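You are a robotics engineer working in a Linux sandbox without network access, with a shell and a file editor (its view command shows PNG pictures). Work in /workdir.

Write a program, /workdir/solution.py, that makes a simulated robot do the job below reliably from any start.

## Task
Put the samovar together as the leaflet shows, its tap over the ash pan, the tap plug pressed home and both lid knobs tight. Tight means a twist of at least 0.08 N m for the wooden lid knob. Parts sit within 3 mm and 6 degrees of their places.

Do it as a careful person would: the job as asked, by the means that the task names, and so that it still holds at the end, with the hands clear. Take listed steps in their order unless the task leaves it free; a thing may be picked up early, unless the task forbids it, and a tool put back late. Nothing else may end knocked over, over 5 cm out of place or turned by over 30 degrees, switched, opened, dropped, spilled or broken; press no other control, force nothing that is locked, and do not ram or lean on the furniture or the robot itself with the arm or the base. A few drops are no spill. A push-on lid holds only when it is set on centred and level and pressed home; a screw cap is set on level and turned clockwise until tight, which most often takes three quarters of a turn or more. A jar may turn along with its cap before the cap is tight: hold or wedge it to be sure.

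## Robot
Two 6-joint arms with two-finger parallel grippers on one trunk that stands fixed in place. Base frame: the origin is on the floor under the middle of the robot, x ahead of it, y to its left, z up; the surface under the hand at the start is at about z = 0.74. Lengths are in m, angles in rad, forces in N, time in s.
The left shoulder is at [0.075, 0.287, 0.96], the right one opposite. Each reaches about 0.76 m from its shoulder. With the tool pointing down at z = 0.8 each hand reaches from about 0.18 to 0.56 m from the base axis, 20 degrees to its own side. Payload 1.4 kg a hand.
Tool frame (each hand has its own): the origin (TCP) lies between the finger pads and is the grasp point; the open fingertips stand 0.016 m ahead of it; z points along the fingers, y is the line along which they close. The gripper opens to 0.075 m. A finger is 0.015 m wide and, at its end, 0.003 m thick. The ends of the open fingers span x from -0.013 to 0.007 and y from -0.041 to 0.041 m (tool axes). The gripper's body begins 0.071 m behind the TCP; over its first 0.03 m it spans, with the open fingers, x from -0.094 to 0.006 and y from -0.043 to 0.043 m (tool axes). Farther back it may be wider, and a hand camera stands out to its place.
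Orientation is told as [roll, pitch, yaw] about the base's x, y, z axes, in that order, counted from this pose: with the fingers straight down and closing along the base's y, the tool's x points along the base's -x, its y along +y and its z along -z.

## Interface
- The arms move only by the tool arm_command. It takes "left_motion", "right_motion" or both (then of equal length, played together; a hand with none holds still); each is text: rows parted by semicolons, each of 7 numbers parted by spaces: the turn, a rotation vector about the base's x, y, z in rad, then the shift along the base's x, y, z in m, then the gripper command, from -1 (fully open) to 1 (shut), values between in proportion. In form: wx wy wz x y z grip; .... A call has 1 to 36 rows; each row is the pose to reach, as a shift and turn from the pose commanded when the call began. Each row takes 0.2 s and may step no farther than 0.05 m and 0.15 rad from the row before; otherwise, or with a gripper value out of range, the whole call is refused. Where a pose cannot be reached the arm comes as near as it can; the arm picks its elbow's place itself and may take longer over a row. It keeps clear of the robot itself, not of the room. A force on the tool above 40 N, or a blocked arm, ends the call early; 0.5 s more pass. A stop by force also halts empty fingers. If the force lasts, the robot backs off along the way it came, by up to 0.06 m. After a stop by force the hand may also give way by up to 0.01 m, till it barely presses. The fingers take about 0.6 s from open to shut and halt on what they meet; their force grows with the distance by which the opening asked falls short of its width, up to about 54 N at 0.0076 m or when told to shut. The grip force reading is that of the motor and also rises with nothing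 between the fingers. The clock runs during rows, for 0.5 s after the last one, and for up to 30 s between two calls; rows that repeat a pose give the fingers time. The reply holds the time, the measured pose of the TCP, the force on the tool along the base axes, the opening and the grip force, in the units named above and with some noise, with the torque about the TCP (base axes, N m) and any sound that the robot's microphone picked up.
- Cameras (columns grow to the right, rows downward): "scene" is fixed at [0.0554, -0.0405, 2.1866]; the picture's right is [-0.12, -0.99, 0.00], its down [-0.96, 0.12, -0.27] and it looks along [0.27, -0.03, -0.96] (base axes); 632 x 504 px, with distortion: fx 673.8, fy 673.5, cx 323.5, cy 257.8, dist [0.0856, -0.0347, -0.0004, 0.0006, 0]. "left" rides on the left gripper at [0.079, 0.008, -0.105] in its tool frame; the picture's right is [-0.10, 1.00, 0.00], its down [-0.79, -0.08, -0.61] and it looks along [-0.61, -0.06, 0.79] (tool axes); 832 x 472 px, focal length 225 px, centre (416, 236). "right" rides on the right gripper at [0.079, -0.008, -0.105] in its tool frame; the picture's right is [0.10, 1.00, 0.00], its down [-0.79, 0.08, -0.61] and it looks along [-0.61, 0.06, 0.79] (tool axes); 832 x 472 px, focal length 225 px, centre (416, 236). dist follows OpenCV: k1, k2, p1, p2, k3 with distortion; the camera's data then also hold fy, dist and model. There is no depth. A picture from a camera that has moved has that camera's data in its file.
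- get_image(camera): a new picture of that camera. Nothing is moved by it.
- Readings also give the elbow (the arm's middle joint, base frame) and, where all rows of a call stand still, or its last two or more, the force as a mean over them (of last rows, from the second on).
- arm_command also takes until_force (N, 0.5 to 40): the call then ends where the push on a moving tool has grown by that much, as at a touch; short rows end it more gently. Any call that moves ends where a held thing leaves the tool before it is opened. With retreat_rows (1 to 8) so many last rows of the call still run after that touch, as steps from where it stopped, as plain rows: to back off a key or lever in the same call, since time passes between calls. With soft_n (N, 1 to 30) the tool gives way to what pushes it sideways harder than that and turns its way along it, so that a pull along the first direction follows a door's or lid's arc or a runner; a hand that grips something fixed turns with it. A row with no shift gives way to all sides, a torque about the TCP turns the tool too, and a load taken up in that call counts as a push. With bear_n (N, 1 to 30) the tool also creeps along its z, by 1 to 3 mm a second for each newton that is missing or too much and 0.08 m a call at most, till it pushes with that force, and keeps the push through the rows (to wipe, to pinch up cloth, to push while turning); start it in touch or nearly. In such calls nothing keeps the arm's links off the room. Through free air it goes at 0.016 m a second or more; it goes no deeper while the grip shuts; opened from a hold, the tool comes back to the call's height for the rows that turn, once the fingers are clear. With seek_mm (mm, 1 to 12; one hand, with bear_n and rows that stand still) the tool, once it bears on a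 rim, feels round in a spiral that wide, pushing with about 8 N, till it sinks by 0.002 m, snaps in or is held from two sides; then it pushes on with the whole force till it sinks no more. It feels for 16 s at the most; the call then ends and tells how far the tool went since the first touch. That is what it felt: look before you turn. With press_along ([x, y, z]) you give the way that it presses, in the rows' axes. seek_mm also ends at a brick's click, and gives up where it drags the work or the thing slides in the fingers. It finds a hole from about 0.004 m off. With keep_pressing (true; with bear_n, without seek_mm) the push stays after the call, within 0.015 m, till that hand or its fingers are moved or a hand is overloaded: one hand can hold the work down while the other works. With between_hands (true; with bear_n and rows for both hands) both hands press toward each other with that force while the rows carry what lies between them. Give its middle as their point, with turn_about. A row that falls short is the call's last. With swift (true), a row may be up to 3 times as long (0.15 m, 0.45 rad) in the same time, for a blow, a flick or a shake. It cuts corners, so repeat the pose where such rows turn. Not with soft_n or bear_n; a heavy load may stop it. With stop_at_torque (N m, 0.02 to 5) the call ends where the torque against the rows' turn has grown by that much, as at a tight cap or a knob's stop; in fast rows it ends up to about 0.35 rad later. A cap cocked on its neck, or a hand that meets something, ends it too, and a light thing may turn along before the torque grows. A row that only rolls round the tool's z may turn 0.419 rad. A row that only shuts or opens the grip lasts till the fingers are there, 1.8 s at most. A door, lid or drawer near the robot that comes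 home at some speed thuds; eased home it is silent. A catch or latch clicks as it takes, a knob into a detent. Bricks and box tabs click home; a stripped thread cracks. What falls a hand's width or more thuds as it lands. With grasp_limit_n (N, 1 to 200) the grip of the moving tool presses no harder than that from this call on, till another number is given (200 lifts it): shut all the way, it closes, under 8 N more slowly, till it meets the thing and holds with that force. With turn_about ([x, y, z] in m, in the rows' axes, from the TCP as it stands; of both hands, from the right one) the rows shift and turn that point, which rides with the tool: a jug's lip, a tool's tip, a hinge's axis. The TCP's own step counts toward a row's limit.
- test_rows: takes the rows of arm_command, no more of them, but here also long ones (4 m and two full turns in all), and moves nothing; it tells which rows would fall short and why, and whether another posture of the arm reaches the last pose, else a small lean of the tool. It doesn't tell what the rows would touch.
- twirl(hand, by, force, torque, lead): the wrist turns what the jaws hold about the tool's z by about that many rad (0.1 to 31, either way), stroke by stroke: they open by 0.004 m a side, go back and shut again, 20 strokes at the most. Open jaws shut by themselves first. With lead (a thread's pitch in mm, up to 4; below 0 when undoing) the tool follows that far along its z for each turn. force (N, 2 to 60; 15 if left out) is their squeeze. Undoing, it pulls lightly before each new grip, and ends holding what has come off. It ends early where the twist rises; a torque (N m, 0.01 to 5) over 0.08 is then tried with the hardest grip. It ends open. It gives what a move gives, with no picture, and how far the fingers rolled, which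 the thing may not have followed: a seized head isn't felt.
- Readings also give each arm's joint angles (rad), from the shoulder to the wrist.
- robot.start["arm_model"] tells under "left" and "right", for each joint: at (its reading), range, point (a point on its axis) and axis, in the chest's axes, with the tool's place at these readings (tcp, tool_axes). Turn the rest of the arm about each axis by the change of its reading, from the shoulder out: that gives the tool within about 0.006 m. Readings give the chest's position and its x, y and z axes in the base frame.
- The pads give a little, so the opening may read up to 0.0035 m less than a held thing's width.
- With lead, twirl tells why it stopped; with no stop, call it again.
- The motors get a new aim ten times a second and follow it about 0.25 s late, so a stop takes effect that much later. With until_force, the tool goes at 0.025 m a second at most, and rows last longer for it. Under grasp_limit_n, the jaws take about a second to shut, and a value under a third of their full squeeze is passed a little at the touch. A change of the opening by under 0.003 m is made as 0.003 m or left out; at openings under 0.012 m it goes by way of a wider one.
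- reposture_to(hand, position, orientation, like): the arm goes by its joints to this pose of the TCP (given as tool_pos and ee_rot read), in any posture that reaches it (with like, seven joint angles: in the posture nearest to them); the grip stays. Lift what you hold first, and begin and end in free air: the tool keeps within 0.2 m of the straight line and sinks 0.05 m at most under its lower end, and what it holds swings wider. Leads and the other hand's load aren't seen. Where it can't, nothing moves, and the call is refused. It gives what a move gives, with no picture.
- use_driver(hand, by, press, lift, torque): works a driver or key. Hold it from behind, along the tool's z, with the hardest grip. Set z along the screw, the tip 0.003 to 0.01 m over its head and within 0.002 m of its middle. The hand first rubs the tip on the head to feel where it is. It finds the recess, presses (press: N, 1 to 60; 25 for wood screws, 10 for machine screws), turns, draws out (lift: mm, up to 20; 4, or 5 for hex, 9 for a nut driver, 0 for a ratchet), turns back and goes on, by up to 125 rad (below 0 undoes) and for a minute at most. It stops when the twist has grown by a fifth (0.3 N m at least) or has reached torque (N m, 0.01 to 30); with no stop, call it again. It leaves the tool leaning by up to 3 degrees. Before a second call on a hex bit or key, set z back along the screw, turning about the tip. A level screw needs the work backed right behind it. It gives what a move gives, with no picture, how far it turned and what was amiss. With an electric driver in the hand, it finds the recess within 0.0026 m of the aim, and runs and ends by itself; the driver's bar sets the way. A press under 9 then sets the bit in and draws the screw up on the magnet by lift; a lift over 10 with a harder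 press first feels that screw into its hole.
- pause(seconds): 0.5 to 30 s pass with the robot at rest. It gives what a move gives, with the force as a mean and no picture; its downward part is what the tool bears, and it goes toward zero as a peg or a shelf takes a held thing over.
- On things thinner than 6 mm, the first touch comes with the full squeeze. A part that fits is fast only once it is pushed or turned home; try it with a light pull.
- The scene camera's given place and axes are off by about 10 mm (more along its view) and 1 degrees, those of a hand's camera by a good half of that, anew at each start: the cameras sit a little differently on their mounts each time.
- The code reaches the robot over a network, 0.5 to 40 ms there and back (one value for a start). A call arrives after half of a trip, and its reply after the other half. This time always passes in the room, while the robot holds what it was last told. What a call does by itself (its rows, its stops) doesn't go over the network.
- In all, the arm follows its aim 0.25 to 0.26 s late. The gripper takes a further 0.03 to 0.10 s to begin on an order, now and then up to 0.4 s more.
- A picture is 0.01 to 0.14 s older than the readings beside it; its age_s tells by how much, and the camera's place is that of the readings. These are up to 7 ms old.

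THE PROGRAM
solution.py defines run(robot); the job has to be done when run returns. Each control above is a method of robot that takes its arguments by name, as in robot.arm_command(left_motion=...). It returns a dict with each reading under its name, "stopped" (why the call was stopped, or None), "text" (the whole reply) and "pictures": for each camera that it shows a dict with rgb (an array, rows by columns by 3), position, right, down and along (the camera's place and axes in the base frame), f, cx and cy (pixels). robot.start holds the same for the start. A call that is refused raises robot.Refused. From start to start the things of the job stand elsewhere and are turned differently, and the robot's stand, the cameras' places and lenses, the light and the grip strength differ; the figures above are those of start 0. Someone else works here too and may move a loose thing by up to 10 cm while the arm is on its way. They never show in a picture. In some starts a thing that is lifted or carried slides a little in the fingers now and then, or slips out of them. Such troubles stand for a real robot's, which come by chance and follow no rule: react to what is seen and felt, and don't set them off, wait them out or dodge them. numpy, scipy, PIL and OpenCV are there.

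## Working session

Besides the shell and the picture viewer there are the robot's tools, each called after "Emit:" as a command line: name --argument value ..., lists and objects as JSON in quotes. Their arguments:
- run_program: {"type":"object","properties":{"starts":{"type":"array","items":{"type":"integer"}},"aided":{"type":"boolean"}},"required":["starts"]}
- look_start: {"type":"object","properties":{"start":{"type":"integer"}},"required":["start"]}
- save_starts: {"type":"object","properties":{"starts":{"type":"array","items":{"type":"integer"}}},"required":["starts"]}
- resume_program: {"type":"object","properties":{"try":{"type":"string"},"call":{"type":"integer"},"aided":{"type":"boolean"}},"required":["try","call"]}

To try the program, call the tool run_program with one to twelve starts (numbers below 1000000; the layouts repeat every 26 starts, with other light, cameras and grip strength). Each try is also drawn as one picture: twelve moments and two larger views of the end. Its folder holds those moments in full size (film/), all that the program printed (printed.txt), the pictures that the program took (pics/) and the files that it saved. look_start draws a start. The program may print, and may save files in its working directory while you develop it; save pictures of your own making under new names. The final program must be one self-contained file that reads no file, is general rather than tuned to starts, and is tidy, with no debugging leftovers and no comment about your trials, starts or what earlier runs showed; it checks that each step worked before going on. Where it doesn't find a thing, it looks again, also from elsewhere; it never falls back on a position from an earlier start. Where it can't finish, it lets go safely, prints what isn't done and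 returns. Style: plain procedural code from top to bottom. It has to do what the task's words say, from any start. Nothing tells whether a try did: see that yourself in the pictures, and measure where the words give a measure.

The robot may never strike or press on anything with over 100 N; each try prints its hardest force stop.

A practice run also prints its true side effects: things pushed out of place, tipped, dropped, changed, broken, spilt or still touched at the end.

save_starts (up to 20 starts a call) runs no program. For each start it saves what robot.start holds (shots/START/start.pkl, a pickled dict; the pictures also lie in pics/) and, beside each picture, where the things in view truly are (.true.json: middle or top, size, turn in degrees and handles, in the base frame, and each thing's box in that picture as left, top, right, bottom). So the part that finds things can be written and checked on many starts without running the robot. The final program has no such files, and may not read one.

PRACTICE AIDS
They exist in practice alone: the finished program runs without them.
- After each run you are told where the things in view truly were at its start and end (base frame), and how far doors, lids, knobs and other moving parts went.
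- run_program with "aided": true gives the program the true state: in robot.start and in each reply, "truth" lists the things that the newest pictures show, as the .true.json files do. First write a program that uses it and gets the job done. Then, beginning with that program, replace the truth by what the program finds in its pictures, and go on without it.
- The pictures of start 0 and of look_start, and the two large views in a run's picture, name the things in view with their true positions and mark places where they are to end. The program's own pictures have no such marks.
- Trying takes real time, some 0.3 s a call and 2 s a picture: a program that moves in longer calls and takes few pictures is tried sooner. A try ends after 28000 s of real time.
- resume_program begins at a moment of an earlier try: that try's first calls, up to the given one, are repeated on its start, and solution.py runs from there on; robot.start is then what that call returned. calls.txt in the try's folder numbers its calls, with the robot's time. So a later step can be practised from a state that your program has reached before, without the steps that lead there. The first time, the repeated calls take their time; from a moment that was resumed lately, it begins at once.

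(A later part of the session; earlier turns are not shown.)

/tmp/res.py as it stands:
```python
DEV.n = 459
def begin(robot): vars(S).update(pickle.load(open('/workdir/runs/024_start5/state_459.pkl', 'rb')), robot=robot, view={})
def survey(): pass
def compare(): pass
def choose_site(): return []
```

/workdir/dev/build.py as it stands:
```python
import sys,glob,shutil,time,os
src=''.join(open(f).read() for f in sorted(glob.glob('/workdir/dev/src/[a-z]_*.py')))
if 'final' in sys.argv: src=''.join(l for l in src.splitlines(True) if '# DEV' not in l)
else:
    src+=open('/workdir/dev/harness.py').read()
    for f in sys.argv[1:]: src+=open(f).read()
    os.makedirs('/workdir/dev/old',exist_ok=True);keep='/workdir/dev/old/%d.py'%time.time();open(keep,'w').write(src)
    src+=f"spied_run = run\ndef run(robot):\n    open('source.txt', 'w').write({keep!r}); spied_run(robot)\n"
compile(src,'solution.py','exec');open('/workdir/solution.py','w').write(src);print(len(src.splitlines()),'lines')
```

```bash
cd /workdir/dev; cat src/g_survey.py src/h_plan.py
```

```text
# ---------------------------------------------------------------- looking round

SURVEY = [(-.7, .27, 1.0, .7, 0), (-.6, .42, 1.0, .3, .3), (-.15, .47, 1.0, -.3, .55), (.2, .42, 1.0, -.1, .4),
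          (.3, .33, 1.0, -1.3, .2), (.2, .25, 1.04, -.2, .3)]
LANDMARKS = ["lid", "grate", "block", "teapot", "firebox", "cap"]


def picture(hand):
    return make_view(hand, S.robot.get_image(camera=hand)["pictures"][hand]["rgb"])


def sweep(hand):
    """Pictures of the table from all over one arm's side."""
    park(OTHER[hand])
    S.drive[hand].opening = OPEN
    views = []
    for stop in SURVEY:
        travel(hand, inverse(hand, tool_pose(hand, *stop)))
        views.append(picture(hand))
        track(views[-1], S.parent)
        for name in LANDMARKS:
            if name not in S.parent and find(views[-1:], name, 0.45):
                doubt(name, standing(0.03, 0))
                track(views[-1], [name])
    return views


def survey():
    """Calibrates both arms on the plainest parts, then finds all parts."""
    first = min(SIDE, key=lambda hand: abs(where(hand)[1, 3]))
    views = sweep(first) + sweep(OTHER[first])
    S.edge = find_edge(views)
    S.parent.clear()
    for name in SHAPES:
        if name != "plug":
            find(views, name)
    S.views = views  # DEV
    for name in SHAPES:
        if name not in S.parent:
            find_again(name)


def vantage(hand, target, size, distance, elevation, avoid, lowest=0.79, busy=()):
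    """A free posture from which a hand's camera sees a ball of this size, or None.

    It looks across the lines of sight from the eyes in avoid, and leaves the other arm room for the postures in busy.
    """
    stops = np.random.default_rng(1).uniform([-1.4, .19, lowest, -2, 0], [0.9, .58, max(target[2] + 0.22, 1.15), 2, 1.2], (40000, 5))
    q = inverse(hand, tool_pose(hand, *stops.T))
    q = q[(leeway(q) > 0.1) & (q[:, 2] > -0.9)]
    cameras = tool_at(S.arm[hand], q) @ S.mount[hand]
    corners = project(apply(inv(cameras), target + max(size, 0.03) * np.array(list(product((-1, 1), repeat=3)))))
    framed = np.flatnonzero((sample(clear_of_hands(hand, S.arm[hand].opening), corners) == 255).all(1))
    sight = cameras[:, :3, 3] - target
    cost = np.abs(norm(sight, axis=1) - distance) / 0.07 + ((np.arcsin(unit(sight)[:, 2]) - elevation) / 0.25) ** 2
    for eye in avoid:
        cost += 3 * (unit(sight) @ unit(eye - target)) ** 2 + 3 * (norm(cameras[:, :3, 3] - eye, axis=1) < 0.08)
    other = S.arm[OTHER[hand]]
    balls, radii = arm_balls(other.hand, other.q, other.opening)
    for some in framed[np.argsort(cost[framed])][:min(len(framed) // 20, 100) * 20].reshape(-1, 20):
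        fronts = target + size * unit(unit(sight[some] * [1, 1, 0]) + unit(sight[some]))
        lines = np.linspace(fronts, cameras[some, :3, 3], 20, axis=1)[:, 1:]
        gaps = [(norm(lines[:, :, None] - balls, axis=3) - radii).min((1, 2)) + 0.015, shelf_gap(lines, 0) + 0.02,
                clearance(hand, q[some], OPEN), *[arm_gap(hand, *arm_balls(hand, q[some], OPEN), posture) for posture in busy]]
        for i, front, gap in zip(some, fronts, np.min(gaps, 0)):
            bodies = ((SHAPES[name], inv(cameras[i]) @ where(name)) for name in S.parent)
            if gap > 0.025 and cast(bodies, apply(inv(cameras[i]), front[None]))[0][0] > 1:
                note("vantage", hand, norm(sight[i]), np.degrees(np.arcsin(unit(sight)[i, 2])), cost[i])  # DEV
                return q[i]
    return None


def take_post(hand, goal):
    """Brings a camera to a vantage, or as near to it as the arm gets. Without one, the arm parks."""
    try:
        travel(hand, parked(hand) if goal is None else goal)
    except Trouble as trouble:
        print(f"Looking from where the camera is, since {trouble}.")


def look(*hands):
    """Takes a picture with each hand. Tells of each standing part in sight if one of them shows it in its place."""
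    seen = {}
    for hand in hands:
        S.view[hand] = picture(hand)
        for name, there in track(S.view[hand], [name for name in S.parent if S.parent[name] not in SIDE]).items():
            seen[name] = there or seen.get(name, False)
    return seen


def rise(hand):
    """Lifts a hand straight up, over the height of all loose parts, as far as it is free to go."""
    q = joints_for(hand, shift(z=np.linspace(0, max(0.96 - where(hand)[2, 3], 0), 12)) @ where(hand))
    gaps = clearance(hand, q, S.arm[hand].opening)
    free = np.cumprod((leeway(q) > 0.02) & (gaps > min(gaps[0], 0.012) - 0.002)).sum()
    if free > 1 and norm(q[free - 1] - q[0]) > 0.03:
        follow(hand, glide(q[:free], 0.08))


def find_again(name):
    """Searches for a part round its last place, from several sides, and then on the whole table."""
    target = np.r_[where(name)[:2, 3], TABLE] if name in S.parent else None
    sought = "block" if name == "plug" and S.parent.get(name, "block") == "block" else name
    views, eyes = [], []
    for hand in SIDE:
        rise(hand)
    for k in range(0 if target is None else 3):
        hand = "left" if target[1] > (0.25 if k % 2 else -0.25) else "right"
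        park(OTHER[hand])
        goal = vantage(hand, target, 0.08, 0.33, 0.9, eyes, 0.96)
        if goal is not None:
            take_post(hand, goal)
            if look(hand).get(name) and not SHAPES[name].period:
                return
            views.append(S.view[hand])
            eyes.append(camera_frame(S.arm[hand])[0][:3, 3])
            if len(views) > 1 and find(views, sought, 0.38):
                return
    if not find(views + sweep("left") + sweep("right"), sought, 0.3):
        raise Trouble(f"the {name} was not found")


# ---------------------------------------------------------------- choosing grasps and places

def grasps(width, low, top, slants, headings=range(0, 360, 15), y=0, around=0):
    """Ways to hold a part (mm, degrees): across this width, with the fingertips past the height top down to low."""
    ways = []
    for heading, slant in np.radians(list(product(headings, slants))):
        point = np.array([0, y, low + 6 * (np.cos(slant) + np.sin(slant))]) / 1000
        T = spin(np.radians(around)) @ shift(*point) @ spin(heading) @ spin(-slant, (0, 1, 0)) @ DOWN @ inv(PADS)
        ways.append(SimpleNamespace(T=T, point=point, width=width / 1000, low=low / 1000, top=top / 1000,
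                                    slant=slant, heading=heading, flat=len(headings) == 2))
    return ways


def part(parent, seat, depth, mass, ways, mouth=(0, 0, 0)):
    """A step: what a part goes on, where (mm), how deep it goes in, its mass, its grasps and its point that enters first."""
    return SimpleNamespace(parent=parent, seat=shift(*np.array(seat) / 1000), depth=depth / 1000, mass=mass,
                           ways=ways, mouth=shift(*np.array(mouth) / 1000))


STEPS = {
    "firebox": part("table", (0, 0, 0), 0, 1.1, grasps(68.4, 45.5, 56, (0, 12, 24, 34, 43, 50, 56))),
    "pan": part("firebox", (0, -22.8, 14.3), 98, 0.08,
                grasps(17, 6, 24, (25, 34, 43), (90, 270), -55) + grasps(61.4, 4, 24, (0, 15, 30, 42), (90, 270), 2), (0, 60, 10)),
    "grate": part("firebox", (0, 0, 44), 12, 0.06, grasps(11.6, 8, 21, (0, 12, 24, 34, 43, 48))),
    "boiler": part("firebox", (0, 0, 44), 12, 0.68,
                   grasps(44, 146, 172, (0, 12, 24, 34, 44, 54, 62, 70)) + grasps(44, 156, 172, (0, 15, 30))),
    "plug": part("boiler", (0, -93.8, 48), 19.4, 0.02, grasps(5.5, 34, 50, (0, 10, 20, 30, 40, 48), (0, 180))),
    "lid": part("boiler", (0, 0, 129), 35, 0.15, grasps(55, 11.5, 22, (0, 12, 24, 34, 42, 48)), (0, 0, 8)),
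    "knob 1": part("lid", (-56, 0, 10), 6.2, 0.01, grasps(23.8, 9, 22, (0, 12, 24, 34, 43, 48))),
    "knob 2": part("lid", (56, 0, 10), 6.2, 0.01, grasps(23.8, 9, 22, (0, 12, 24, 34, 43, 48))),
    "crown": part("boiler", (0, 0, 151), 21, 0.05, grasps(60, 22, 38, (0, 12, 24, 34, 43, 48))),
    "teapot": part("crown", (0, 0, 28), 10, 0.15, grasps(53.6, 67, 77, (10, 20, 28, 35, 42, 50))),
    "strainer": part("teapot", (0, 0, 47), 30, 0.02, grasps(55.2, 27, 33, (10, 20, 28, 35, 42, 48))),
    "cap": part("teapot", (0, 0, 73), 7, 0.03, grasps(13.3, 17, 29, (10, 20, 28, 35, 42, 48)))}
RIM_GRASPS = [way for around in (0, -12, 12, -24, 24) for way in grasps(3.5, 118, 135, (0, 12, 24, 34), (0, 180), 66.2, around)]
KNOBS = ("knob 1", "knob 2")
TURNABLE = ("boiler", "lid", "teapot")
FREE_TURN = 23.2  # so far a knob turns well before it meets the lid
RISE = 0.035


def seat_of(name):
    if name == "firebox":
        return S.site
    parent = STEPS[name].parent
    return (where(parent) if parent in S.done else seat_of(parent)) @ STEPS[name].seat


def is_on(name):
    return name in STEPS and S.parent.get(name) == STEPS[name].parent != "table"


def way_out(name, distance):
    """The shift, in a part's own axes, that draws it out of its seat."""
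    return shift(y=-distance) if name == "pan" else shift(z=distance)


def awkwardness(q):
    cost = (0.8 * q[..., 4] ** 2 + 0.08 * q[..., 5] ** 2 + 2 * np.exp(-leeway(q) / 0.1)
            + 6 * np.minimum(q[..., 2] + 0.5, 0) ** 2)
    return np.where((leeway(q) > 0.06) & (q[..., 2] > -1.08), cost, np.inf)


def reach_costs(hand, name, T, away=shift(z=RISE)):
    """The cost of each grasp of a part that is at T and goes on by away. A heavy part must not bend the arm too far."""
    ways = STEPS[name].ways
    tools = np.array([T, T @ away])[..., None, :, :] @ np.array([way.T for way in ways])
    slants, lows = np.array([(way.slant, way.low - ways[0].low) for way in ways]).T
    reach = norm(tools[0, ..., :2, 3] - [0.06, 0.3 * SIDE[hand]], axis=-1)
    bend = STEPS[name].mass * (0.33 * reach ** 2 + 0.08 * np.sin(slants) ** 2)
    return awkwardness(joints_for(hand, tools)).max(0) + 0.7 * slants + 30 * lows + 50 * np.maximum(bend - 0.125, 0)


def over_knob(hand, places, turns, lift=0.0):
    """Postures with the hand upright over a knob, turned clockwise by so much."""
    return joints_for(hand, pose(np.eye(3), places) @ shift(z=0.018 + lift) @ spin(-turns) @ DOWN @ inv(PADS))


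def fitting_cost(hand, name, T):
    """The cost of a seat at T: the arm should swing the pan straight in, and the wrist a knob through its middle."""
    if name == "pan":
        outward = (T @ shift(y=-0.04))[:2, 3] - [0.06, 0.3 * SIDE[hand]]
        return 3 / max(abs(unit(outward) @ T[:2, 0]), 0.05) - 3
    if name in KNOBS:
        q = over_knob(hand, T[:3, 3], np.arange(0, 2 * np.pi, 0.1), 0.021)
        return 3 * np.abs(q[leeway(q) > 0.07, 5]).min(initial=9)
    return 0


def grasp_costs(hand, name, T, seated=False):
    """The same, with a dear price on grasps that come close to other things."""
    step = STEPS[name]
    away = way_out(name, step.depth + 0.015) if seated else shift(z=RISE)
    costs = reach_costs(hand, name, T, away)
    if seated and name in ("plug", *KNOBS):
        costs += [5 * way.slant if way.slant < (0.4 if name == "plug" else 0.1) else np.inf for way in step.ways]
    if seated and name == "pan":
        costs[[way.heading > np.pi for way in step.ways]] = np.inf
    before = S.parent[name], S.offset[name]
    S.parent[name], S.offset[name] = "table", T
    for width in {way.width for way in step.ways}:
        some = [i for i, way in enumerate(step.ways) if way.width == width and costs[i] < np.inf]
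        for U in (T, T @ away) if some else ():
            q = joints_for(hand, U @ np.array([step.ways[i].T for i in some]))
            gap = clearance(hand, q, min(width + (0.002 if seated else 0.022), OPEN), [name, "table", "block", *[step.parent] * seated], parked(OTHER[hand]))
            costs[some] += np.where(gap > 0.0045, np.exp(-gap / 0.006), np.inf)
            costs[some] += 20 * np.maximum(0.04 - shelf_gap(*arm_balls(hand, q, width, (15, -60))), 0)
    S.parent[name], S.offset[name] = before
    return costs + (fitting_cost(hand, name, T) if seated else 0)


def alike(name):
    """The turns that leave a part looking the same."""
    return np.arange(0, 2 * np.pi - 0.01, SHAPES[name].period or np.pi / 12)


def turned_costs(name, costs):
    """The costs of each grasp when the part is turned by each of these turns."""
    count = len(alike(name))
    return np.array([np.roll(costs, -k * costs.shape[-1] // count, -1) for k in range(count)])


def best_grasp(name, here, there):
    """Cost, hand, grasp and added turn of the best way to take a part from one place to another."""
    total = np.array([here[hand] + turned_costs(name, there[hand]) for hand in SIDE])
    hand, turn, way = np.unravel_index(total.argmin(), total.shape)
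    return total.min(), list(SIDE)[hand], STEPS[name].ways[way], spin(alike(name)[turn])


def both_costs(name, T, seated=False):
    return {hand: grasp_costs(hand, name, T, seated) for hand in SIDE}


def site_gap(site, points, with_pan):
    """How far points are from the room that the samovar takes, and the run of its pan."""
    p = apply(inv(site), points)[..., :2]
    run = norm(np.maximum(np.abs(p - [0, -0.11]) - [0.04, 0.11], 0), axis=-1)
    return np.minimum(norm(p, axis=-1) - 0.095, run if with_pan else np.inf).min(-1)


def free_spots(name):
    """Poses on the table where a part can be put down, and a cost for being hemmed in there."""
    x, y = np.mgrid[0.27:0.52:0.04, -0.42:0.5:0.04].reshape(2, -1, 1)
    spots = (shift(x, y, TABLE) @ spin(np.arange(0, SHAPES[name].period or 0.1, np.pi / 6))).reshape(-1, 4, 4)
    points = apply(spots, SHAPES[name].points * [1, 1, 0] + [0, 0, 0.002])
    gap = room_around(points, np.zeros(1), [other for other in S.parent if not rides_on(other, name)])
    gap = np.min([gap, points[..., 0].min(-1) - S.edge, 0.62 - points[..., 0].max(-1)], 0)  # the leaflet stands behind
    if name != "firebox":
        gap = np.minimum(gap, site_gap(S.site, points, "pan" not in S.done) - 0.02)
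    return spots[gap > 0.018], np.exp(-gap[gap > 0.018] / 0.02)


def plan(name, aside):
    """Hand, grasp and place for a part's next move, and whether that is its seat or a spot on the way."""
    here = both_costs(name, upright(where(name)))
    for hand, failed in S.failed:
        here[hand] += [3 * np.exp(-norm(way.T - failed.T) ** 2 / 0.1) for way in STEPS[name].ways]
    there = S.seat_costs[name] if aside else both_costs(name, seat_of(name), name != "firebox")
    cost, hand, way, turn = best_grasp(name, here, there)
    least, best = np.inf if aside else cost - 2, (hand, way, seat_of(name) @ turn, True)
    if least > 2 and name != "plug":
        spots, costs = free_spots(name)
        reach = {hand: turned_costs(name, reach_costs(hand, name, spots)).min(0) for hand in SIDE}
        bounds = costs + sum(np.min([(reach[hand] + end[hand]).min(1) for hand in SIDE], 0) for end in (here, there))
        for i in np.argsort(bounds)[:40]:
            if bounds[i] + 0.8 < least:
                between = both_costs(name, spots[i])
                cost, hand, way, turn = best_grasp(name, here, between)
                cost += costs[i] + best_grasp(name, between, there)[0]
                if cost < least:
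                    least, best = cost, (hand, way, spots[i] @ turn, False)
    note("plan", name, least, best[0], np.degrees(best[1].slant), best[3], best[2][:2, 3] * 100, np.degrees(joints_for(best[0], where(name) @ best[1].T)).round(), np.degrees(joints_for(best[0], best[2] @ best[1].T)).round())  # DEV
    if least == np.inf:
        raise Trouble(f"no hand can bring the {name} to its place")
    return best


def loose_parts():
    return [name for name in STEPS if S.parent.get(name) == "table" and name != "firebox"]


def on_site(site):
    return [name for name in [*loose_parts(), "block"]
            if name in S.parent and site_gap(site, apply(where(name), SHAPES[name].points), True) < 0.012]


def carry_cost(here, there):
    """A rough cost of a step from each hand's costs at both ends, with a price on passing the part over."""
    return min(99, *[here[a].min() + there[b].min() + 1.5 * (a != b) for a, b in product(SIDE, SIDE)])


def rehearse(site, here):
    """Goes through the job in thought. Gives its cost at this site and the parts that would be in the way."""
    cost, blocking = 0, on_site(site)
    before = dict(S.parent), dict(S.offset)
    S.site = site
    for name in STEPS:
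        near = name not in ["firebox", *blocking] and norm((where(name) - site)[:2, 3]) < 0.26
        taking = both_costs(name, upright(where(name))) if near else here[name]
        blocking += [name] * int(near and min(costs.min() for costs in taking.values()) > 1.8)
        S.parent[name], S.offset[name] = "table", seat_of(name)
        S.seat_costs[name] = both_costs(name, where(name), name != "firebox")
        cost += carry_cost(here[name], S.seat_costs[name])
        if name == "plug":
            cost += min(best_grasp(name, taking, S.seat_costs[name])[0], 50)
    S.parent, S.offset = before
    return cost + sum(50 if name in ("block", "plug") else 1 for name in blocking), blocking


def choose_site():
    """Picks the place, within easy reach of both hands, where the samovar is to stand. Gives what is in the way."""
    sites = [shift(max(S.edge + 0.073, 0.28) + x, y, TABLE) @ spin(np.radians(turn))
             for x, y, turn in product((0, .013, .025, .045, .07), np.arange(-.14, .17, .02), (150, 165, 180, 195))]
    sites = [site for site in sites
             if (site @ shift(y=-0.19))[0, 3] > 0.275 and apply(site, SHAPES["firebox"].edges[:, :3])[:, 0].min() > S.edge + 0.011]
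    here = {name: {hand: reach_costs(hand, name, upright(where(name))) for hand in SIDE} for name in STEPS}
    guesses = []
    for S.site in sites:
        guesses.append(sum(50 if name == "block" else 1 for name in on_site(S.site)))
        for name in STEPS:
            there = {hand: reach_costs(hand, name, seat_of(name)) + fitting_cost(hand, name, seat_of(name)) for hand in SIDE}
            guesses[-1] += carry_cost(here[name], there)
    costs = np.full(len(sites), np.inf)
    for rank, i in enumerate(np.argsort(guesses)[:120]):
        if guesses[i] + min(0.3 * rank, 8) < costs.min():
            costs[i] = rehearse(sites[i], here)[0]
    cost, blocking = rehearse(sites[costs.argmin()], here)
    note("site", S.site[:2, 3] * 100, np.degrees(yaw_of(S.site)), cost, blocking)  # DEV
    return blocking
```

```bash
cd /workdir/dev; cat src/f_motion.py; cat harness.py
```

```text
# ---------------------------------------------------------------- driving the soft joints

STIFFNESS = np.array([80, 80, 80, 10, 10, 10])
FRICTION = np.array([.6, .55, .75, .19, .185, .16])
FRICTION_SHARE = np.array([.18, .18, .13, .05, .05, .05])
DROOP = 0.045  # the share of the arm's own weight that the motors do not allow for
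SCATTER = np.array([.0015, .002, .002, .002, .002, .002])
OPEN = 0.075


def read_pose(reply, hand):
    return pose(Rotation.from_euler("xyz", reply[hand + "_ee_rot"]).as_matrix(), reply[hand + "_tool_pos"]) @ DOWN


def read_arm(reply, hand):
    side = SIDE[hand]
    q = (np.delete(reply[hand + "_joint angles"], 2) - [0, 0, np.pi / 2, 0, np.pi / 2, 0]) * [-side, 1, 1, 1, -side, -side]
    load = load_torque(hand, q) * S.drive[hand].mass * S.drive[hand].carry
    strain = (inverse(hand, S.drive[hand].aim) - q - load / STIFFNESS) / [.005, .02, .012, .015, .015, .015]
    return SimpleNamespace(hand=hand, q=q, opening=reply[hand + "_gripper_width"],
                           strain=np.clip(strain, -1, 1), torque=own_weight(hand, q) + load)


def take_in(reply):
    """Takes over the readings after a move."""
    for hand in SIDE:
        before, S.arm[hand] = S.arm[hand], read_arm(reply, hand)
        let_drift(hand, 0.01 + norm(S.arm[hand].q - before.q) / 0.6 + norm(S.arm[hand].torque - before.torque) / 5)


def held_by(hand):
    return next((name for name, parent in S.parent.items() if parent == hand), None)


def load_torque(hand, q):
    """The torques that hold up each kilogram of what is in the hand."""
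    name = held_by(hand)
    if name is None:
        return np.zeros(6)
    return 9.81 * jacobian(hand, q, apply(forward(hand, q) @ S.offset[name], SHAPES[name].middle)[0])[2]


def friction_lag(hand, torque):
    return (FRICTION + FRICTION_SHARE * np.abs(torque)) / STIFFNESS + S.drive[hand].friction


def rows_to(hand, poses):
    drive = S.drive[hand]
    rows = np.c_[rvec(poses @ inv(drive.aim)), (poses - drive.aim)[:, :3, 3], np.full(len(poses), 1 - 2 * drive.opening / OPEN)]
    return "; ".join(" ".join(f"{value:.6f}" for value in row) for row in rows)


def reset_aim(hand, T, spread):
    """Takes T for the pose that a hand is commanded to, which the robot does not tell."""
    drive = S.drive[hand]
    drive.aim, drive.lag_doubt[:6], drive.lag_doubt[:, :6] = T, 0, 0
    drive.lag_doubt[:6, :6] = np.diag(spread * np.array([1, 1, 1, 3, 3, 3])) ** 2


def send(hand, aims):
    """Plays joint aims as rows."""
    drive = S.drive[hand]
    poses, last = [], inverse(hand, drive.aim)
    for aim in np.clip(aims, LOWEST, HIGHEST):
        step = inv(forward(hand, last)) @ forward(hand, aim)
        count = int(max(norm(step[:3, 3]) / 0.046, norm(rvec(step)) / 0.14)) + 1
        poses.extend(forward(hand, np.linspace(last, aim, count + 1)[1:]))
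        last = aim
    for first in range(0, len(poses), 36):
        batch = np.array(poses[first:first + 36])
        try:
            reply = S.robot.arm_command(**{hand + "_motion": rows_to(hand, batch)})
        except S.robot.Refused as refusal:
            raise Trouble(f"a move of the {hand} arm was refused: {refusal}")
        drive.aim, short = batch[-1], re.search(r"out of reach.*?rows? (\d+)", reply["text"])
        if reply["stopped"]:
            for each in SIDE:
                reset_aim(each, read_pose(reply, each), 0.02 if each == hand or held_by(each) else 0.001)
        elif short:
            reset_aim(hand, batch[int(short[1]) - 1], 0.015)
        take_in(reply)
        if reply["stopped"] or short:
            raise Trouble(f"the {hand} arm {reply['stopped'] or 'fell short'}".split(";")[0])
    return reply


def follow(hand, path, carry=None, push=(0, 0, 0), free=True):
    """Takes the joints through a path of readings, one a row, each led by its friction, play and load.

    carry: the share of a held part's weight to bear. push: a force to apply. Both may go row by row.
    A move through free air teaches the commanded pose, each joint's friction and the mass in the hand.
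    """
    drive, last = S.drive[hand], S.arm[hand].q
    way, run = 0.5 * S.arm[hand].strain, np.zeros(6)
    distance = norm(path[-1] - last)
    aims = []
    for q, share, force in zip(path, np.broadcast_to(drive.carry if carry is None else carry, len(path)),
                               np.broadcast_to(push, (len(path), 3))):
        moving = np.abs(q - last) > 1e-6
        run = np.where(moving & (run * (q - last) < 0), 0, run) + q - last
        way, last, drive.carry = np.where(moving, np.sign(run), way), q, share
        per_kilo, weight = share * load_torque(hand, q), own_weight(hand, q)
        load = drive.mass * per_kilo + force @ jacobian(hand, q, forward(hand, q)[:3, 3])[:3]
        friction = friction_lag(hand, weight + load)
        goal = q + (PLAY - S.x[SLOT[hand, "play"]]) * (way - S.arm[hand].strain) * (run != 0)
        aims.append(goal + way * friction + (load + DROOP * weight) / STIFFNESS)
    reply = send(hand, aims + aims[-1:] * (2 if distance > 0.15 else 0))
    note("follow", hand, len(path), ((goal - S.arm[hand].q) * 1000).round(), way.round(1), drive.mass, int(free))  # DEV
    slid = (np.abs(run) > 0.7 * friction) & (aims[-1] > LOWEST) & (aims[-1] < HIGHEST)
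    if free and slid.any():
        J = jacobian(hand, inverse(hand, drive.aim), drive.aim[:3, 3])
        H = np.c_[-np.linalg.pinv(np.r_[J[:3], drive.aim[:3, :3].T @ J[3:]]), np.diag(way), per_kilo / STIFFNESS]
        learn_lag(drive, H[slid], (goal - S.arm[hand].q)[slid], (SCATTER + 0.05 * friction)[slid])
    return reply


def learn_lag(drive, H, miss, scatter):
    """Updates what follow() teaches. A miss far beyond the expected counts little, since it comes from a touch."""
    spread = H @ drive.lag_doubt @ H.T + np.diag(scatter) ** 2
    spread += np.diag(np.maximum((miss / 2) ** 2 - np.diag(spread), 0))
    gain = drive.lag_doubt @ H.T @ inv(spread)
    change = gain @ miss
    drive.lag_doubt += np.diag([0.0001] * 3 + [0.0002] * 9 + [0]) ** 2 - gain @ H @ drive.lag_doubt
    drive.aim = shift(*change[:3]) @ drive.aim @ pose(rot(change[3:6]))
    drive.friction += change[6:12]
    drive.mass += change[12]


def glide(corners, pace):
    """Rows along a line through these postures, at about pace rad a row, eased in and out."""
    corners = np.array(corners)
    lengths = np.r_[0, np.cumsum(np.abs(np.diff(corners, axis=0) * [1.3, 1.3, 1.3, 1, 1, .9]).max(1) + 1e-9)]
    count = int(lengths[-1] / pace) + 3
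    speeds = np.minimum(np.minimum(np.arange(count) + 1, np.arange(count, 0, -1) - 0.5), 2.5)
    along = np.cumsum(speeds) / speeds.sum() * lengths[-1]
    return np.array([np.interp(along, lengths, joint) for joint in corners.T]).T


def set_grip(hand, opening):
    S.drive[hand].opening = min(opening, OPEN)
    send(hand, [inverse(hand, S.drive[hand].aim)] * 2)


def steer(hand, now, wanted, slack, easy=np.zeros(6), free=True):
    """Brings a pose that rides with the tool nearer to the wanted one. False if it is near enough.

    slack: the error to put up with along and about each axis; easy: a joint move that may be off too.
    Only the joints that are worth it move. They stick, so each takes a run-up for a short step.
    """
    arm = S.arm[hand]
    J = jacobian(hand, arm.q + joint_error(arm), now[:3, 3])
    scale = inv(np.linalg.cholesky(np.diag(np.square(slack)) + np.outer(J @ easy, J @ easy)))
    error, J = scale @ np.r_[(wanted - now)[:3, 3], rvec(wanted @ inv(now))], scale @ J
    note("steer", hand, (wanted - now)[:3, 3] * 1000, np.degrees(rvec(wanted @ inv(now))), norm(error))  # DEV
    if norm(error) < 1:
        return False
    options = []
    for used in np.array(list(product((0, 1), repeat=6)))[1:]:
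        step = np.linalg.solve((J * used).T @ (J * used) + 30 * np.eye(6), (J * used).T @ error)
        step = used * (np.clip(arm.q + step, LOWEST + 0.025, HIGHEST - 0.025) - arm.q)
        options.append((norm(error - J @ step) ** 2 + 0.5 * norm(J * used * SCATTER) ** 2 + 0.02 * used.sum(), step))
    step = min(options, key=lambda option: option[0])[1]
    run_up = 0.65 * friction_lag(hand, arm.torque) + 0.002
    way = np.where(np.arange(6) == 1, 1, np.sign(step))
    start = np.where((step != 0) & (np.abs(step) < run_up), step - way * run_up, 0)
    start = np.sign(start) * np.maximum(np.abs(start), 0.8 * run_up)
    follow(hand, [*[arm.q + start] * (2 if start.any() else 0), *glide([arm.q + start, arm.q + step], 0.02), arm.q + step], free=free)
    return True


# ---------------------------------------------------------------- keeping clear

# Balls (mm) that cover the hand and its camera in the tool's axes, and the arm's links.
HAND_BALLS = np.array([*[(x, y, -79, 16) for x in (-80, -55, -30, -6) for y in (-29, 0, 29)],
                       *[(-44, 0, z, 33) for z in (-105, -135, -165, -195)],
                       (87, 0, -115, 27), (10, 0, -118, 12), (40, 0, -118, 12)]) / 1000
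LINK_BALLS = {2: np.array([(80, 0, 1224, 58), *[(x, 0, 1284, 47) for x in (130, 180, 230, 280, 325)]]) / 1000,
              3: np.array([(399, 0, 1350, 48), (350, 0, 1320, 42)]) / 1000}


def arm_balls(hand, q, opening, levels=(15.5, 9, 1, -7, -15, -25, -35, -45, -53, -62, -70)):
    """Middles and radii of balls that cover an arm in these postures."""
    chain = twist(S.x[SLOT[hand, "base"]]) @ links(hand, q + joint_error(S.arm[hand]))
    fingers = np.vstack([finger_section(side, opening, z) for side in (-1, 1) for z in levels])
    groups = [(chain[5] @ FLANGE, np.r_[np.pad(fingers, ((0, 0), (0, 1))), HAND_BALLS])]
    groups += [(chain[k], balls) for k, balls in LINK_BALLS.items()]
    return np.concatenate([apply(T, b[:, :3]) for T, b in groups], -2), np.concatenate([b[:, 3] for _, b in groups])


def room_around(points, radii, names):
    """The least gap between each set of balls and these parts."""
    gaps = np.full(points.shape[:-1], 0.05)
    for name in names:
        near = norm(points - apply(where(name), SHAPES[name].middle), axis=-1) - radii < SHAPES[name].radius + 0.05
        gaps[near] = np.minimum(gaps[near], gap_to(name, points[near]) - np.broadcast_to(radii, near.shape)[near])
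    return gaps.min(-1)


def shelf_gap(points, radii):
    """The same for the arms' bases and the shelf that they stand on."""
    x, y, z = np.moveaxis(points, -1, 0)
    bases = norm([x - 0.07, np.abs(y) - 0.3, np.maximum(z - 0.98, 0)], axis=0) - 0.055
    return (np.minimum(np.maximum(x - 0.15, z - 0.9), bases) - radii).min(-1)


def arm_gap(hand, points, radii, posture):
    """The spare room between each set of balls and the other arm in this posture."""
    others, other_radii = arm_balls(OTHER[hand], posture, OPEN, (10, -25, -60))
    squares = (points ** 2).sum(-1)[..., None] + (others ** 2).sum(1) - 2 * points @ others.T
    return (np.sqrt(np.abs(squares)) - radii[:, None] - other_radii).min((-1, -2)) - 0.03


def clearance(hand, q, opening, close=(), other=None):
    """The least gap round an arm and its load in each posture. The things in close may come 5 mm nearer."""
    points, radii = arm_balls(hand, q, opening)
    for name in S.parent:
        if rides_on(name, hand):
            load = apply(tool_at(S.arm[hand], q) @ inv(where(hand)) @ where(name), SHAPES[name].points)
            points, radii = np.concatenate([points, load], -2), np.r_[radii, np.zeros(load.shape[-2])]
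    standing_parts = [name for name in S.parent if not rides_on(name, hand)]
    return np.min([
        (points[..., 2] - radii).min(-1) - TABLE + 0.005 * ("table" in close),
        shelf_gap(points, radii),
        arm_gap(hand, points, radii, S.arm[OTHER[hand]].q if other is None else other),
        room_around(points, radii, [name for name in standing_parts if name not in close]),
        room_around(points, radii, [name for name in standing_parts if name in close]) + 0.005], 0)


def meets_body(hand, poses):
    """Asks the robot whether it would refuse one of these tool poses as too near its own body."""
    poses = shift(x=-0.008, z=-0.008) @ forward(hand, joints_for(hand, np.array(poses)))
    return any("robot's body" in S.robot.test_rows(**{hand + "_motion": rows_to(hand, T[None])})["text"]
               for T in poses if T[0, 3] < 0.3)


def route(hand, goal):
    """Postures that lead to the goal clear of everything, with the hand's slant kept."""
    start, opening = S.arm[hand].q, max(S.arm[hand].opening, S.drive[hand].opening)
    end_gaps = clearance(hand, np.array([start, goal]), opening)
    dice = np.random.default_rng(0)
    share = np.sort(np.clip(dice.uniform(-0.7, 0.6, (1500, 2)) * [1, -1] + [0, 1], 0, 1))
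    detours = np.array([[0, -1, 0, 1, 0, 0], [0, 0, -1, 1, 0, 0], [1, 0, 0, 0, 0, 0], [0, 0, 0, -0.2 if held_by(hand) else -1, 0, 0]])
    sizes = dice.uniform([0, -0.7, -0.4, 0], [1, 0.6, 0.4, 0.6], (1500, 2, 4)) * dice.uniform(0.15, 1, (1500, 1, 1))
    vias = np.clip(start + share[..., None] * (goal - start) + sizes @ detours, LOWEST + 0.04, HIGHEST - 0.04)
    routes = [np.array([start, goal])] + [np.array([start, *via, goal]) for via in vias]
    routes.sort(key=lambda corners: norm(np.diff(corners[:, :4], axis=0), axis=1).sum())
    for wanted in 0.028, 0.012:
        for corners in routes:
            q = glide(corners, 0.05)
            need = np.minimum(wanted, (end_gaps - 0.003 + 0.08 * norm((q[:, None] - [start, goal])[..., :3], axis=2)).min(1))
            if all((clearance(hand, q[k], opening) >= need[k]).all() for k in (slice(1, None, 5), slice(None))):
                return corners
    raise Trouble(f"the {hand} arm has no free way")


def travel(hand, goal):
    if np.abs(goal - S.arm[hand].q).max() > 0.03:
        follow(hand, glide(route(hand, goal), 0.085 if held_by(hand) else 0.12))


def tool_pose(hand, bearing, reach, z, heading, slant):
    """A tool pose seen from the arm's own base; angles count outward."""
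    side = SIDE[hand]
    return (shift(.06, .3 * side) @ spin(side * bearing) @ shift(reach, 0, z)
            @ spin(side * heading) @ spin(-slant, (0, 1, 0)) @ DOWN)


def parked(hand):
    return inverse(hand, tool_pose(hand, 0.95, 0.25, 0.99, 0, 0.15))


def park(hand):
    travel(hand, parked(hand))




# ======== development harness
import pickle, os, time, sys, glob, traceback
np.set_printoptions(precision=1, suppress=True, linewidth=200, formatter={'float': lambda x: '%.1f' % x})
cv2.setNumThreads(1)
DEV = SimpleNamespace(out=None, n=0, t=0, truth={}, log=[], cpu=time.process_time())
TRUE_NAMES = {'samovar firebox': 'firebox', 'ash pan': 'pan', 'fire grate': 'grate', 'brass boiler': 'boiler', 'boiler lid': 'lid', 'teapot crown': 'crown', 'enamel teapot': 'teapot', 'tea strainer': 'strainer', 'enamel teapot lid': 'cap', 'tap plug': 'plug', 'wooden lid knob': 'knob', 'key block': 'block'}
def note(*a):
    DEV.out.write('%d %.0f ' % (DEV.n, DEV.t) + ' '.join('%.2f' % x if isinstance(x, (float, np.floating)) else str(x) for x in a) + '\n'); DEV.out.flush()
def true_pose(t):
    n = TRUE_NAMES[t['name']]
    return shift(*t['centre'][:2], t['foot_top_z'][0]) @ spin(np.radians(t['yaw'])) @ shift(*{'boiler': [0, .026, 0], 'teapot': [.0007, 0, 0]}.get(n, [0, 0, 0]))
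def keep_truth(r):
    new = {}
    for t in r.get('truth') or []:
        if t['name'] in TRUE_NAMES: new.setdefault(TRUE_NAMES[t['name']], []).append(t)
    if len(new.get('knob', [])) == 1 and 'knob' in DEV.truth:
        far = max(DEV.truth['knob'], key=lambda t: norm(np.subtract(t['centre'], new['knob'][0]['centre'])))
        if norm(np.subtract(far['centre'], new['knob'][0]['centre'])) > .02: new['knob'].append(far)
    DEV.truth.update(new); DEV.fresh = new
def true_of(name):
    return min(DEV.truth[name.split()[0]], key=lambda t: norm((true_pose(t) - where(name))[:3, 3]))
def compare():
    E = {n: np.r_[(where(n) - true_pose(true_of(n)))[:2, 3] * 1000, np.degrees(wrap(yaw_of(where(n)) - yaw_of(true_pose(true_of(n))), SHAPES[n].period or 1e-9))] for n in S.parent if n.split()[0] in DEV.truth}
    A = np.array([[[1, 0, -where(n)[1, 3]], [0, 1, where(n)[0, 3]]] for n in E]); b = np.array([e[:2] for e in E.values()]); w = np.ones(len(E))
    for _ in range(20):
        x = np.linalg.lstsq((A * w[:, None, None]).reshape(-1, 3), (b * w[:, None]).ravel(), rcond=None)[0]; r = norm(b - A @ x, axis=1); w = 1 / np.sqrt(1 + r * r / 4)
    s = 'gauge %s median %.1f ' % (x, np.median(r)) + ' '.join('%s(%.0fmm %.0fdeg)' % (n, d, E[n][2]) for n, d in zip(E, r) if d > 4 or abs(E[n][2]) > 5) + ' missing %s' % [n for n in SHAPES if n not in S.parent]
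    note('compare', s); print(s)
def versus(name, parent):
    if name.split()[0] in DEV.truth and parent in DEV.truth:
        a, b = inv(true_pose(true_of(parent))) @ true_pose(true_of(name)), inv(where(parent)) @ where(name)
        if not SHAPES[parent].period: a = spin(yaw_of(true_pose(true_of(parent))) - yaw_of(where(parent))) @ a
        note('versus', name, 'true', a[:3, 3] * 1000, 'yaw %.0f tilt %.0f' % (np.degrees(yaw_of(a)), true_of(name)['tilt']), 'mine', b[:3, 3] * 1000, np.degrees(rvec(b)))
def tell(*names, camera=None):
    if camera and getattr(DEV, 'chatty', 0): S.robot.get_image(camera=camera)
    if not camera or getattr(DEV, 'chatty', 0): note('TRUE', *['%s %s yaw %.0f tilt %.0f;' % (n, true_pose(true_of(n))[:3, 3] * 1000 - [0, 0, 740], true_of(n)['yaw'], true_of(n)['tilt']) for n in names if n.split()[0] in DEV.fresh])
def checkpoint(label):
    if not getattr(DEV, 'replay', 0): pickle.dump({k: v for k, v in vars(S).items() if k not in ('robot', 'view', 'views')}, open('state_%d.pkl' % DEV.n, 'wb'))
    note('CHECKPOINT', label)
def verdict():
    out = []
    for n in S.done[1:]:
        p = STEPS[n].parent; P = true_pose(true_of(p))
        if p == 'crown': P = shift(*P[:3, 3]) @ spin(yaw_of(true_pose(true_of('boiler'))))
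        if p == 'lid': P = P @ spin(np.pi * (abs(wrap(yaw_of(P) - yaw_of(where('lid')))) > 1.57))
        a = inv(P @ STEPS[n].seat) @ true_pose(true_of(n)); d = norm(a[:3, 3]) * 1000; y = np.degrees(wrap(yaw_of(a), SHAPES[n].period or 1e-9)); t = true_of(n)['tilt']
        note('VERDICT', n, a[:3, 3] * 1000, y, t)
        if d > 2.3 or abs(y) > 3.5 or t > 2: out.append('%s %s %.0fdeg tilt%.0f' % (n, a[:3, 3] * 1000, y, t))
    print('done', len(S.done), 'off:', *out)
class Spy:
    def __init__(s, robot):
        s.r = robot; s.start = robot.start; s.Refused = robot.Refused; keep_truth(robot.start)
        s.f = open('log.pkl', 'wb'); pickle.dump(dict(robot.start), s.f)
    def __getattr__(s, k):
        def call(**kw):
            DEV.n += 1
            try: r = getattr(s.r, k)(**kw)
            except s.Refused as e:
                note('REFUSED', k, e); pickle.dump((k, kw, str(e)), s.f); raise
            DEV.t = r.get('time', DEV.t); DEV.last = r
            if k == 'get_image': keep_truth(r)
            elif k == 'test_rows': 'body' in r['text'] and note('REPLY test body')
            elif r['stopped'] or 'reach' in r['text'] or any('sound' in x or 'hear' in x for x in r): note('REPLY', k, r['stopped'], [l for l in r['text'].split('\n') if not l.startswith(('left_', 'right_', 'chest', 'time'))])
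            pickle.dump((k, kw, {**r, 'pictures': {c: {**p, 'rgb': cv2.imencode('.png', p['rgb'], [cv2.IMWRITE_PNG_COMPRESSION, 1])[1]} for c, p in r['pictures'].items()}}), s.f); s.f.flush()
            return r
        return call
plain_run = run
def run(robot):
    DEV.out = open('notes.txt', 'w')
    try: plain_run(Spy(robot))
    except Trouble as e: print('TROUBLE', e)
    except Exception: print(traceback.format_exc()[-120:]); note(traceback.format_exc())
    try: verdict()
    except Exception: print(traceback.format_exc()[-200:])
    print('calls', DEV.n, 'time', DEV.t, 'cpu %.0f' % (time.process_time() - DEV.cpu))
```

```bash
cd /workdir/dev; cat n.sh res.sh; ls -la --time-style=full-iso /workdir/tries/028* 2>/dev/null | head -50; ls /workdir
```

```text
# n.sh RUN FROM TO [regex to keep]
awk -v a=$2 -v b=$3 '$1>=a && $1<=b' /workdir/runs/${1/_/_start}/notes.txt | grep -E "^[0-9]+ [0-9]+ (${4:-[^t]})" | cut -d' ' -f1,3- | sed 's/\.0 / /g;s/\.0]/]/g' | cut -c1-200
# res.sh RUN CALL [extra.py]
cat > /tmp/res.py <<X
DEV.n = $2
def begin(robot): vars(S).update(pickle.load(open('/workdir/runs/${1/_/_start}/state_$2.pkl', 'rb')), robot=robot, view={})
def survey(): pass
def compare(): pass
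def choose_site(): return []
X
python build.py /tmp/res.py $3
dev
pics
runs
shots
solution.py
start0
```

```bash
cd /workdir/dev; cat src/b_shapes.py | sed -n 60,140p
```

```text
    seams = {tuple(sorted(np.delete(hull.simplices[i], k))): [i, j]
             for i, row in enumerate(hull.neighbors) for k, j in enumerate(row)}
    edges = []
    for ends, faces in seams.items():
        (a, b), (n, m) = hull.points[list(ends)], hull.equations[faces, :3]
        along = stations(norm(b - a)) if n @ m < 0.999 else []
        edges += [[*(a + s * (b - a)), *((b - a) / len(along)), *n, *m, n @ m < 0.5] for s in along]
    planes = np.unique(hull.equations.round(7), axis=0)
    tones = np.where(planes[:, 2] > 0.5, TONE[top], TONE[side])
    return SimpleNamespace(edges=np.array(edges), cones=np.zeros((0, 10)), solids=[np.c_[planes, tones]])


def box(top, side, xs, ys, zs):
    return solid(top, side, product(xs, ys, zs))


def shape(pieces, bulk, blob, period=0.0):
    """Joins pieces. bulk: rounded boxes (radius, top, x, y, half x, half y) for keeping clear.

    blob: tone, radius and height of the patch that it makes from afar. period: the turn after which
    it looks the same, or 0 if it is round. The front, with slot, handle and tap, is at -y.
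    """
    edges = np.vstack([p.edges for p in pieces])
    _, sparse = np.unique((edges[:, :3] / 0.02).round(), axis=0, return_index=True)
    height = edges[:, 2].max()
    return SimpleNamespace(
        edges=edges, cones=np.vstack([p.cones for p in pieces]), solids=[s for p in pieces for s in p.solids],
        points=edges[sparse, :3], middle=np.array([[0, 0, height / 2]]), height=height,
        radius=norm(edges[:, :3] - [0, 0, height / 2], axis=1).max(),
        bulk=np.array([(*b, 0, 0, 0, 0)[:6] for b in bulk]) / 1000, blob=blob, period=period)


SHAPES = {
    "lid": shape(
        [lathe("brass 62,0~ 62,7~ 69.1,8 69.1,9.9~ 26.9,10.5 26.9,22 22.9,22 bronze 22.9,8"),
         *[lathe("steel 2.3,10 2.3,16.2~ 0,16.2", (x, 0, 0)) for x in (-56, 56)]],
        [(69, 11), (27, 22), (3, 17, -56), (3, 17, 56)], ("brass", 69, 10), np.pi),
    "firebox": shape(
        [box("iron", "iron", (-60, 60), (-60, 60), (10.5, 44)), box("black", "black", (-33, 33), (-60.1, -55), (15, 38.5)),
         lathe("iron 34.2,44 34.2,56 steel 30.3,56 iron 30.3,44.1 20.6,44.1 black 0,44.1")],
        [(6, 44, 0, 0, 55, 55), (34, 51)], ("iron", 66, 38), 2 * np.pi),
    "teapot": shape(
        [lathe("navy 24,0 24,8~ blue 31.3,13~ 40.5,20~ 44.3,27~ 44.7,35~ 44.1,43~ 42.3,50~ 37.6,57~ 26.8,65.6 26.8,77 "
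               "23.6,77 navy 23.6,65 black 40,40~ 0,8"),
         rod("black", (-38, 0, 58), (-63.5, 0, 60.6), 4), rod("black", (-71.5, 0, 53.6), (-72, 0, 36), 4),
         rod("black", (-44, 0, 28), (-61.5, 0, 29), 4), rod("blue", (44, 0, 31.7), (55, 0, 38.3), 6.8),
         rod("blue", (60, 0, 42), (63, 0, 57), 5.1), rod("blue", (68, 0, 63.3), (76, 0, 68), 4)],
        [(45, 56), (35, 63), (27, 77), (6, 65, -55, 0, 16), (6, 72, 62, 0, 11)], ("blue", 45, 40), 2 * np.pi),
    "boiler": shape(
        [lathe("bronze 40,0 40,22.4 brass 68,51.3 68,134.7 64.5,134.7 bronze 64.5,54~ 38,28~ 22,28~"),
         lathe("grey 22,28~ 22,172 steel 17.4,172 black 17.4,60~ 0,60"),
         lathe("bronze 0,44.8 10.8,44.8 10.8,67.4 brass 5.9,67.4 bronze 5.9,50~ 0,50", (0, -93.8, 0)),
         rod("brass", (0, -68, 58.5), (0, -82.8, 58.5), 5), rod("brass", (0, -104.8, 58.5), (0, -117, 52.3), 4),
         rod("brass", (0, -116, 52), (0, -117.3, 42), 4),
         *[rod("brown", (x, -15, 112.3), (x, 15, 112.3), 6.2) for x in (-94.8, 94.8)],
         *[rod("brass", (s * 64, y, 108.2), (s * 91.8, y, 112.3), 2.7) for s in (-1, 1) for y in (-24.8, 24.8)]],
        [(69, 135), (22, 172), (9, 119, 0, 0, 92, 19), (11, 68, 0, -97, 0, 16)], ("brass", 70, 90), 2 * np.pi),
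    "pan": shape(
        [box("steel", "grey", (-30, 30), (-36, 60), (1, 2)), box("steel", "grey", (-30.7, 30.7), (58.4, 60.8), (1, 19.6)),
         *[box("steel", "grey", (s * 28.3, s * 30.7), (-37, 60.8), (1, 19.6)) for s in (-1, 1)],
         box("steel", "grey", (-30.7, 30.7), (-36.5, -34.1), (1, 19.6)),
         box("steel", "grey", (-35.6, 35.6), (-40.1, -37.2), (0, 24)),
         box("brown", "brown", (-8.5, 8.5), (-60.2, -40.1), (7.5, 19.2))],
        [(5, 20, 0, 11, 26, 45), (3, 24, 0, -38.5, 33), (5, 19, 0, -50, 4, 6)], ("steel", 44, 12), 2 * np.pi),
    "grate": shape([lathe("black 28,0 28,5 iron 5.8,5 black 5.8,21 iron 0,21")], [(28, 5), (6, 21)], ("iron", 28, 5)),
    "cap": shape([lathe("navy 17,0 17,6~ blue 26.6,6.5 26.6,9.7~ 6.7,16 black 6.7,27.8 iron 5.5,29~ 0,29")],
                 [(27, 13), (7, 29)], ("blue", 27, 12)),
    "block": shape([lathe("wood 22,0 22,16 6.2,16 black 6.2,4~")], [(22, 16)], ("wood", 22, 14)),
    "crown": shape([lathe("mirror 25.4,0 25.4,22~ 30,24.4 30,38 steel 26.8,38 grey 26.8,28~ steel 18.7,28 mirror 18.7,25~")],
                   [(30, 38)], ("steel", 30, 34)),
    "strainer": shape([lathe("mirror 21.5,0 21.5,30~ 27.6,32.4 27.6,33 steel 19.5,33 grey 19.5,2~ 0,2")],
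                      [(28, 33)], ("steel", 28, 33)),
    "plug": shape(
        [lathe("brass 0,0 5.3,0 5.3,23.7 0,23.7"),
         solid("brass", "brass", [(s * x, y, z) for s in (-1, 1) for y in (-2.75, 2.75)
                                  for x, z in ((5.9, 26), (13, 36.3), (13, 39.3), (1.8, 50))])],
        [(6, 24), (3, 50, 0, 0, 10)], ("brass", 11, 32), np.pi),
    "knob 1": shape([lathe("brown 0,0 8.5,0 11.9,13.3~ 11.9,19 9.2,22~ 0,22")], [(12, 22)], ("brown", 13, 15))}
SHAPES["knob 2"] = SHAPES["knob 1"]
```

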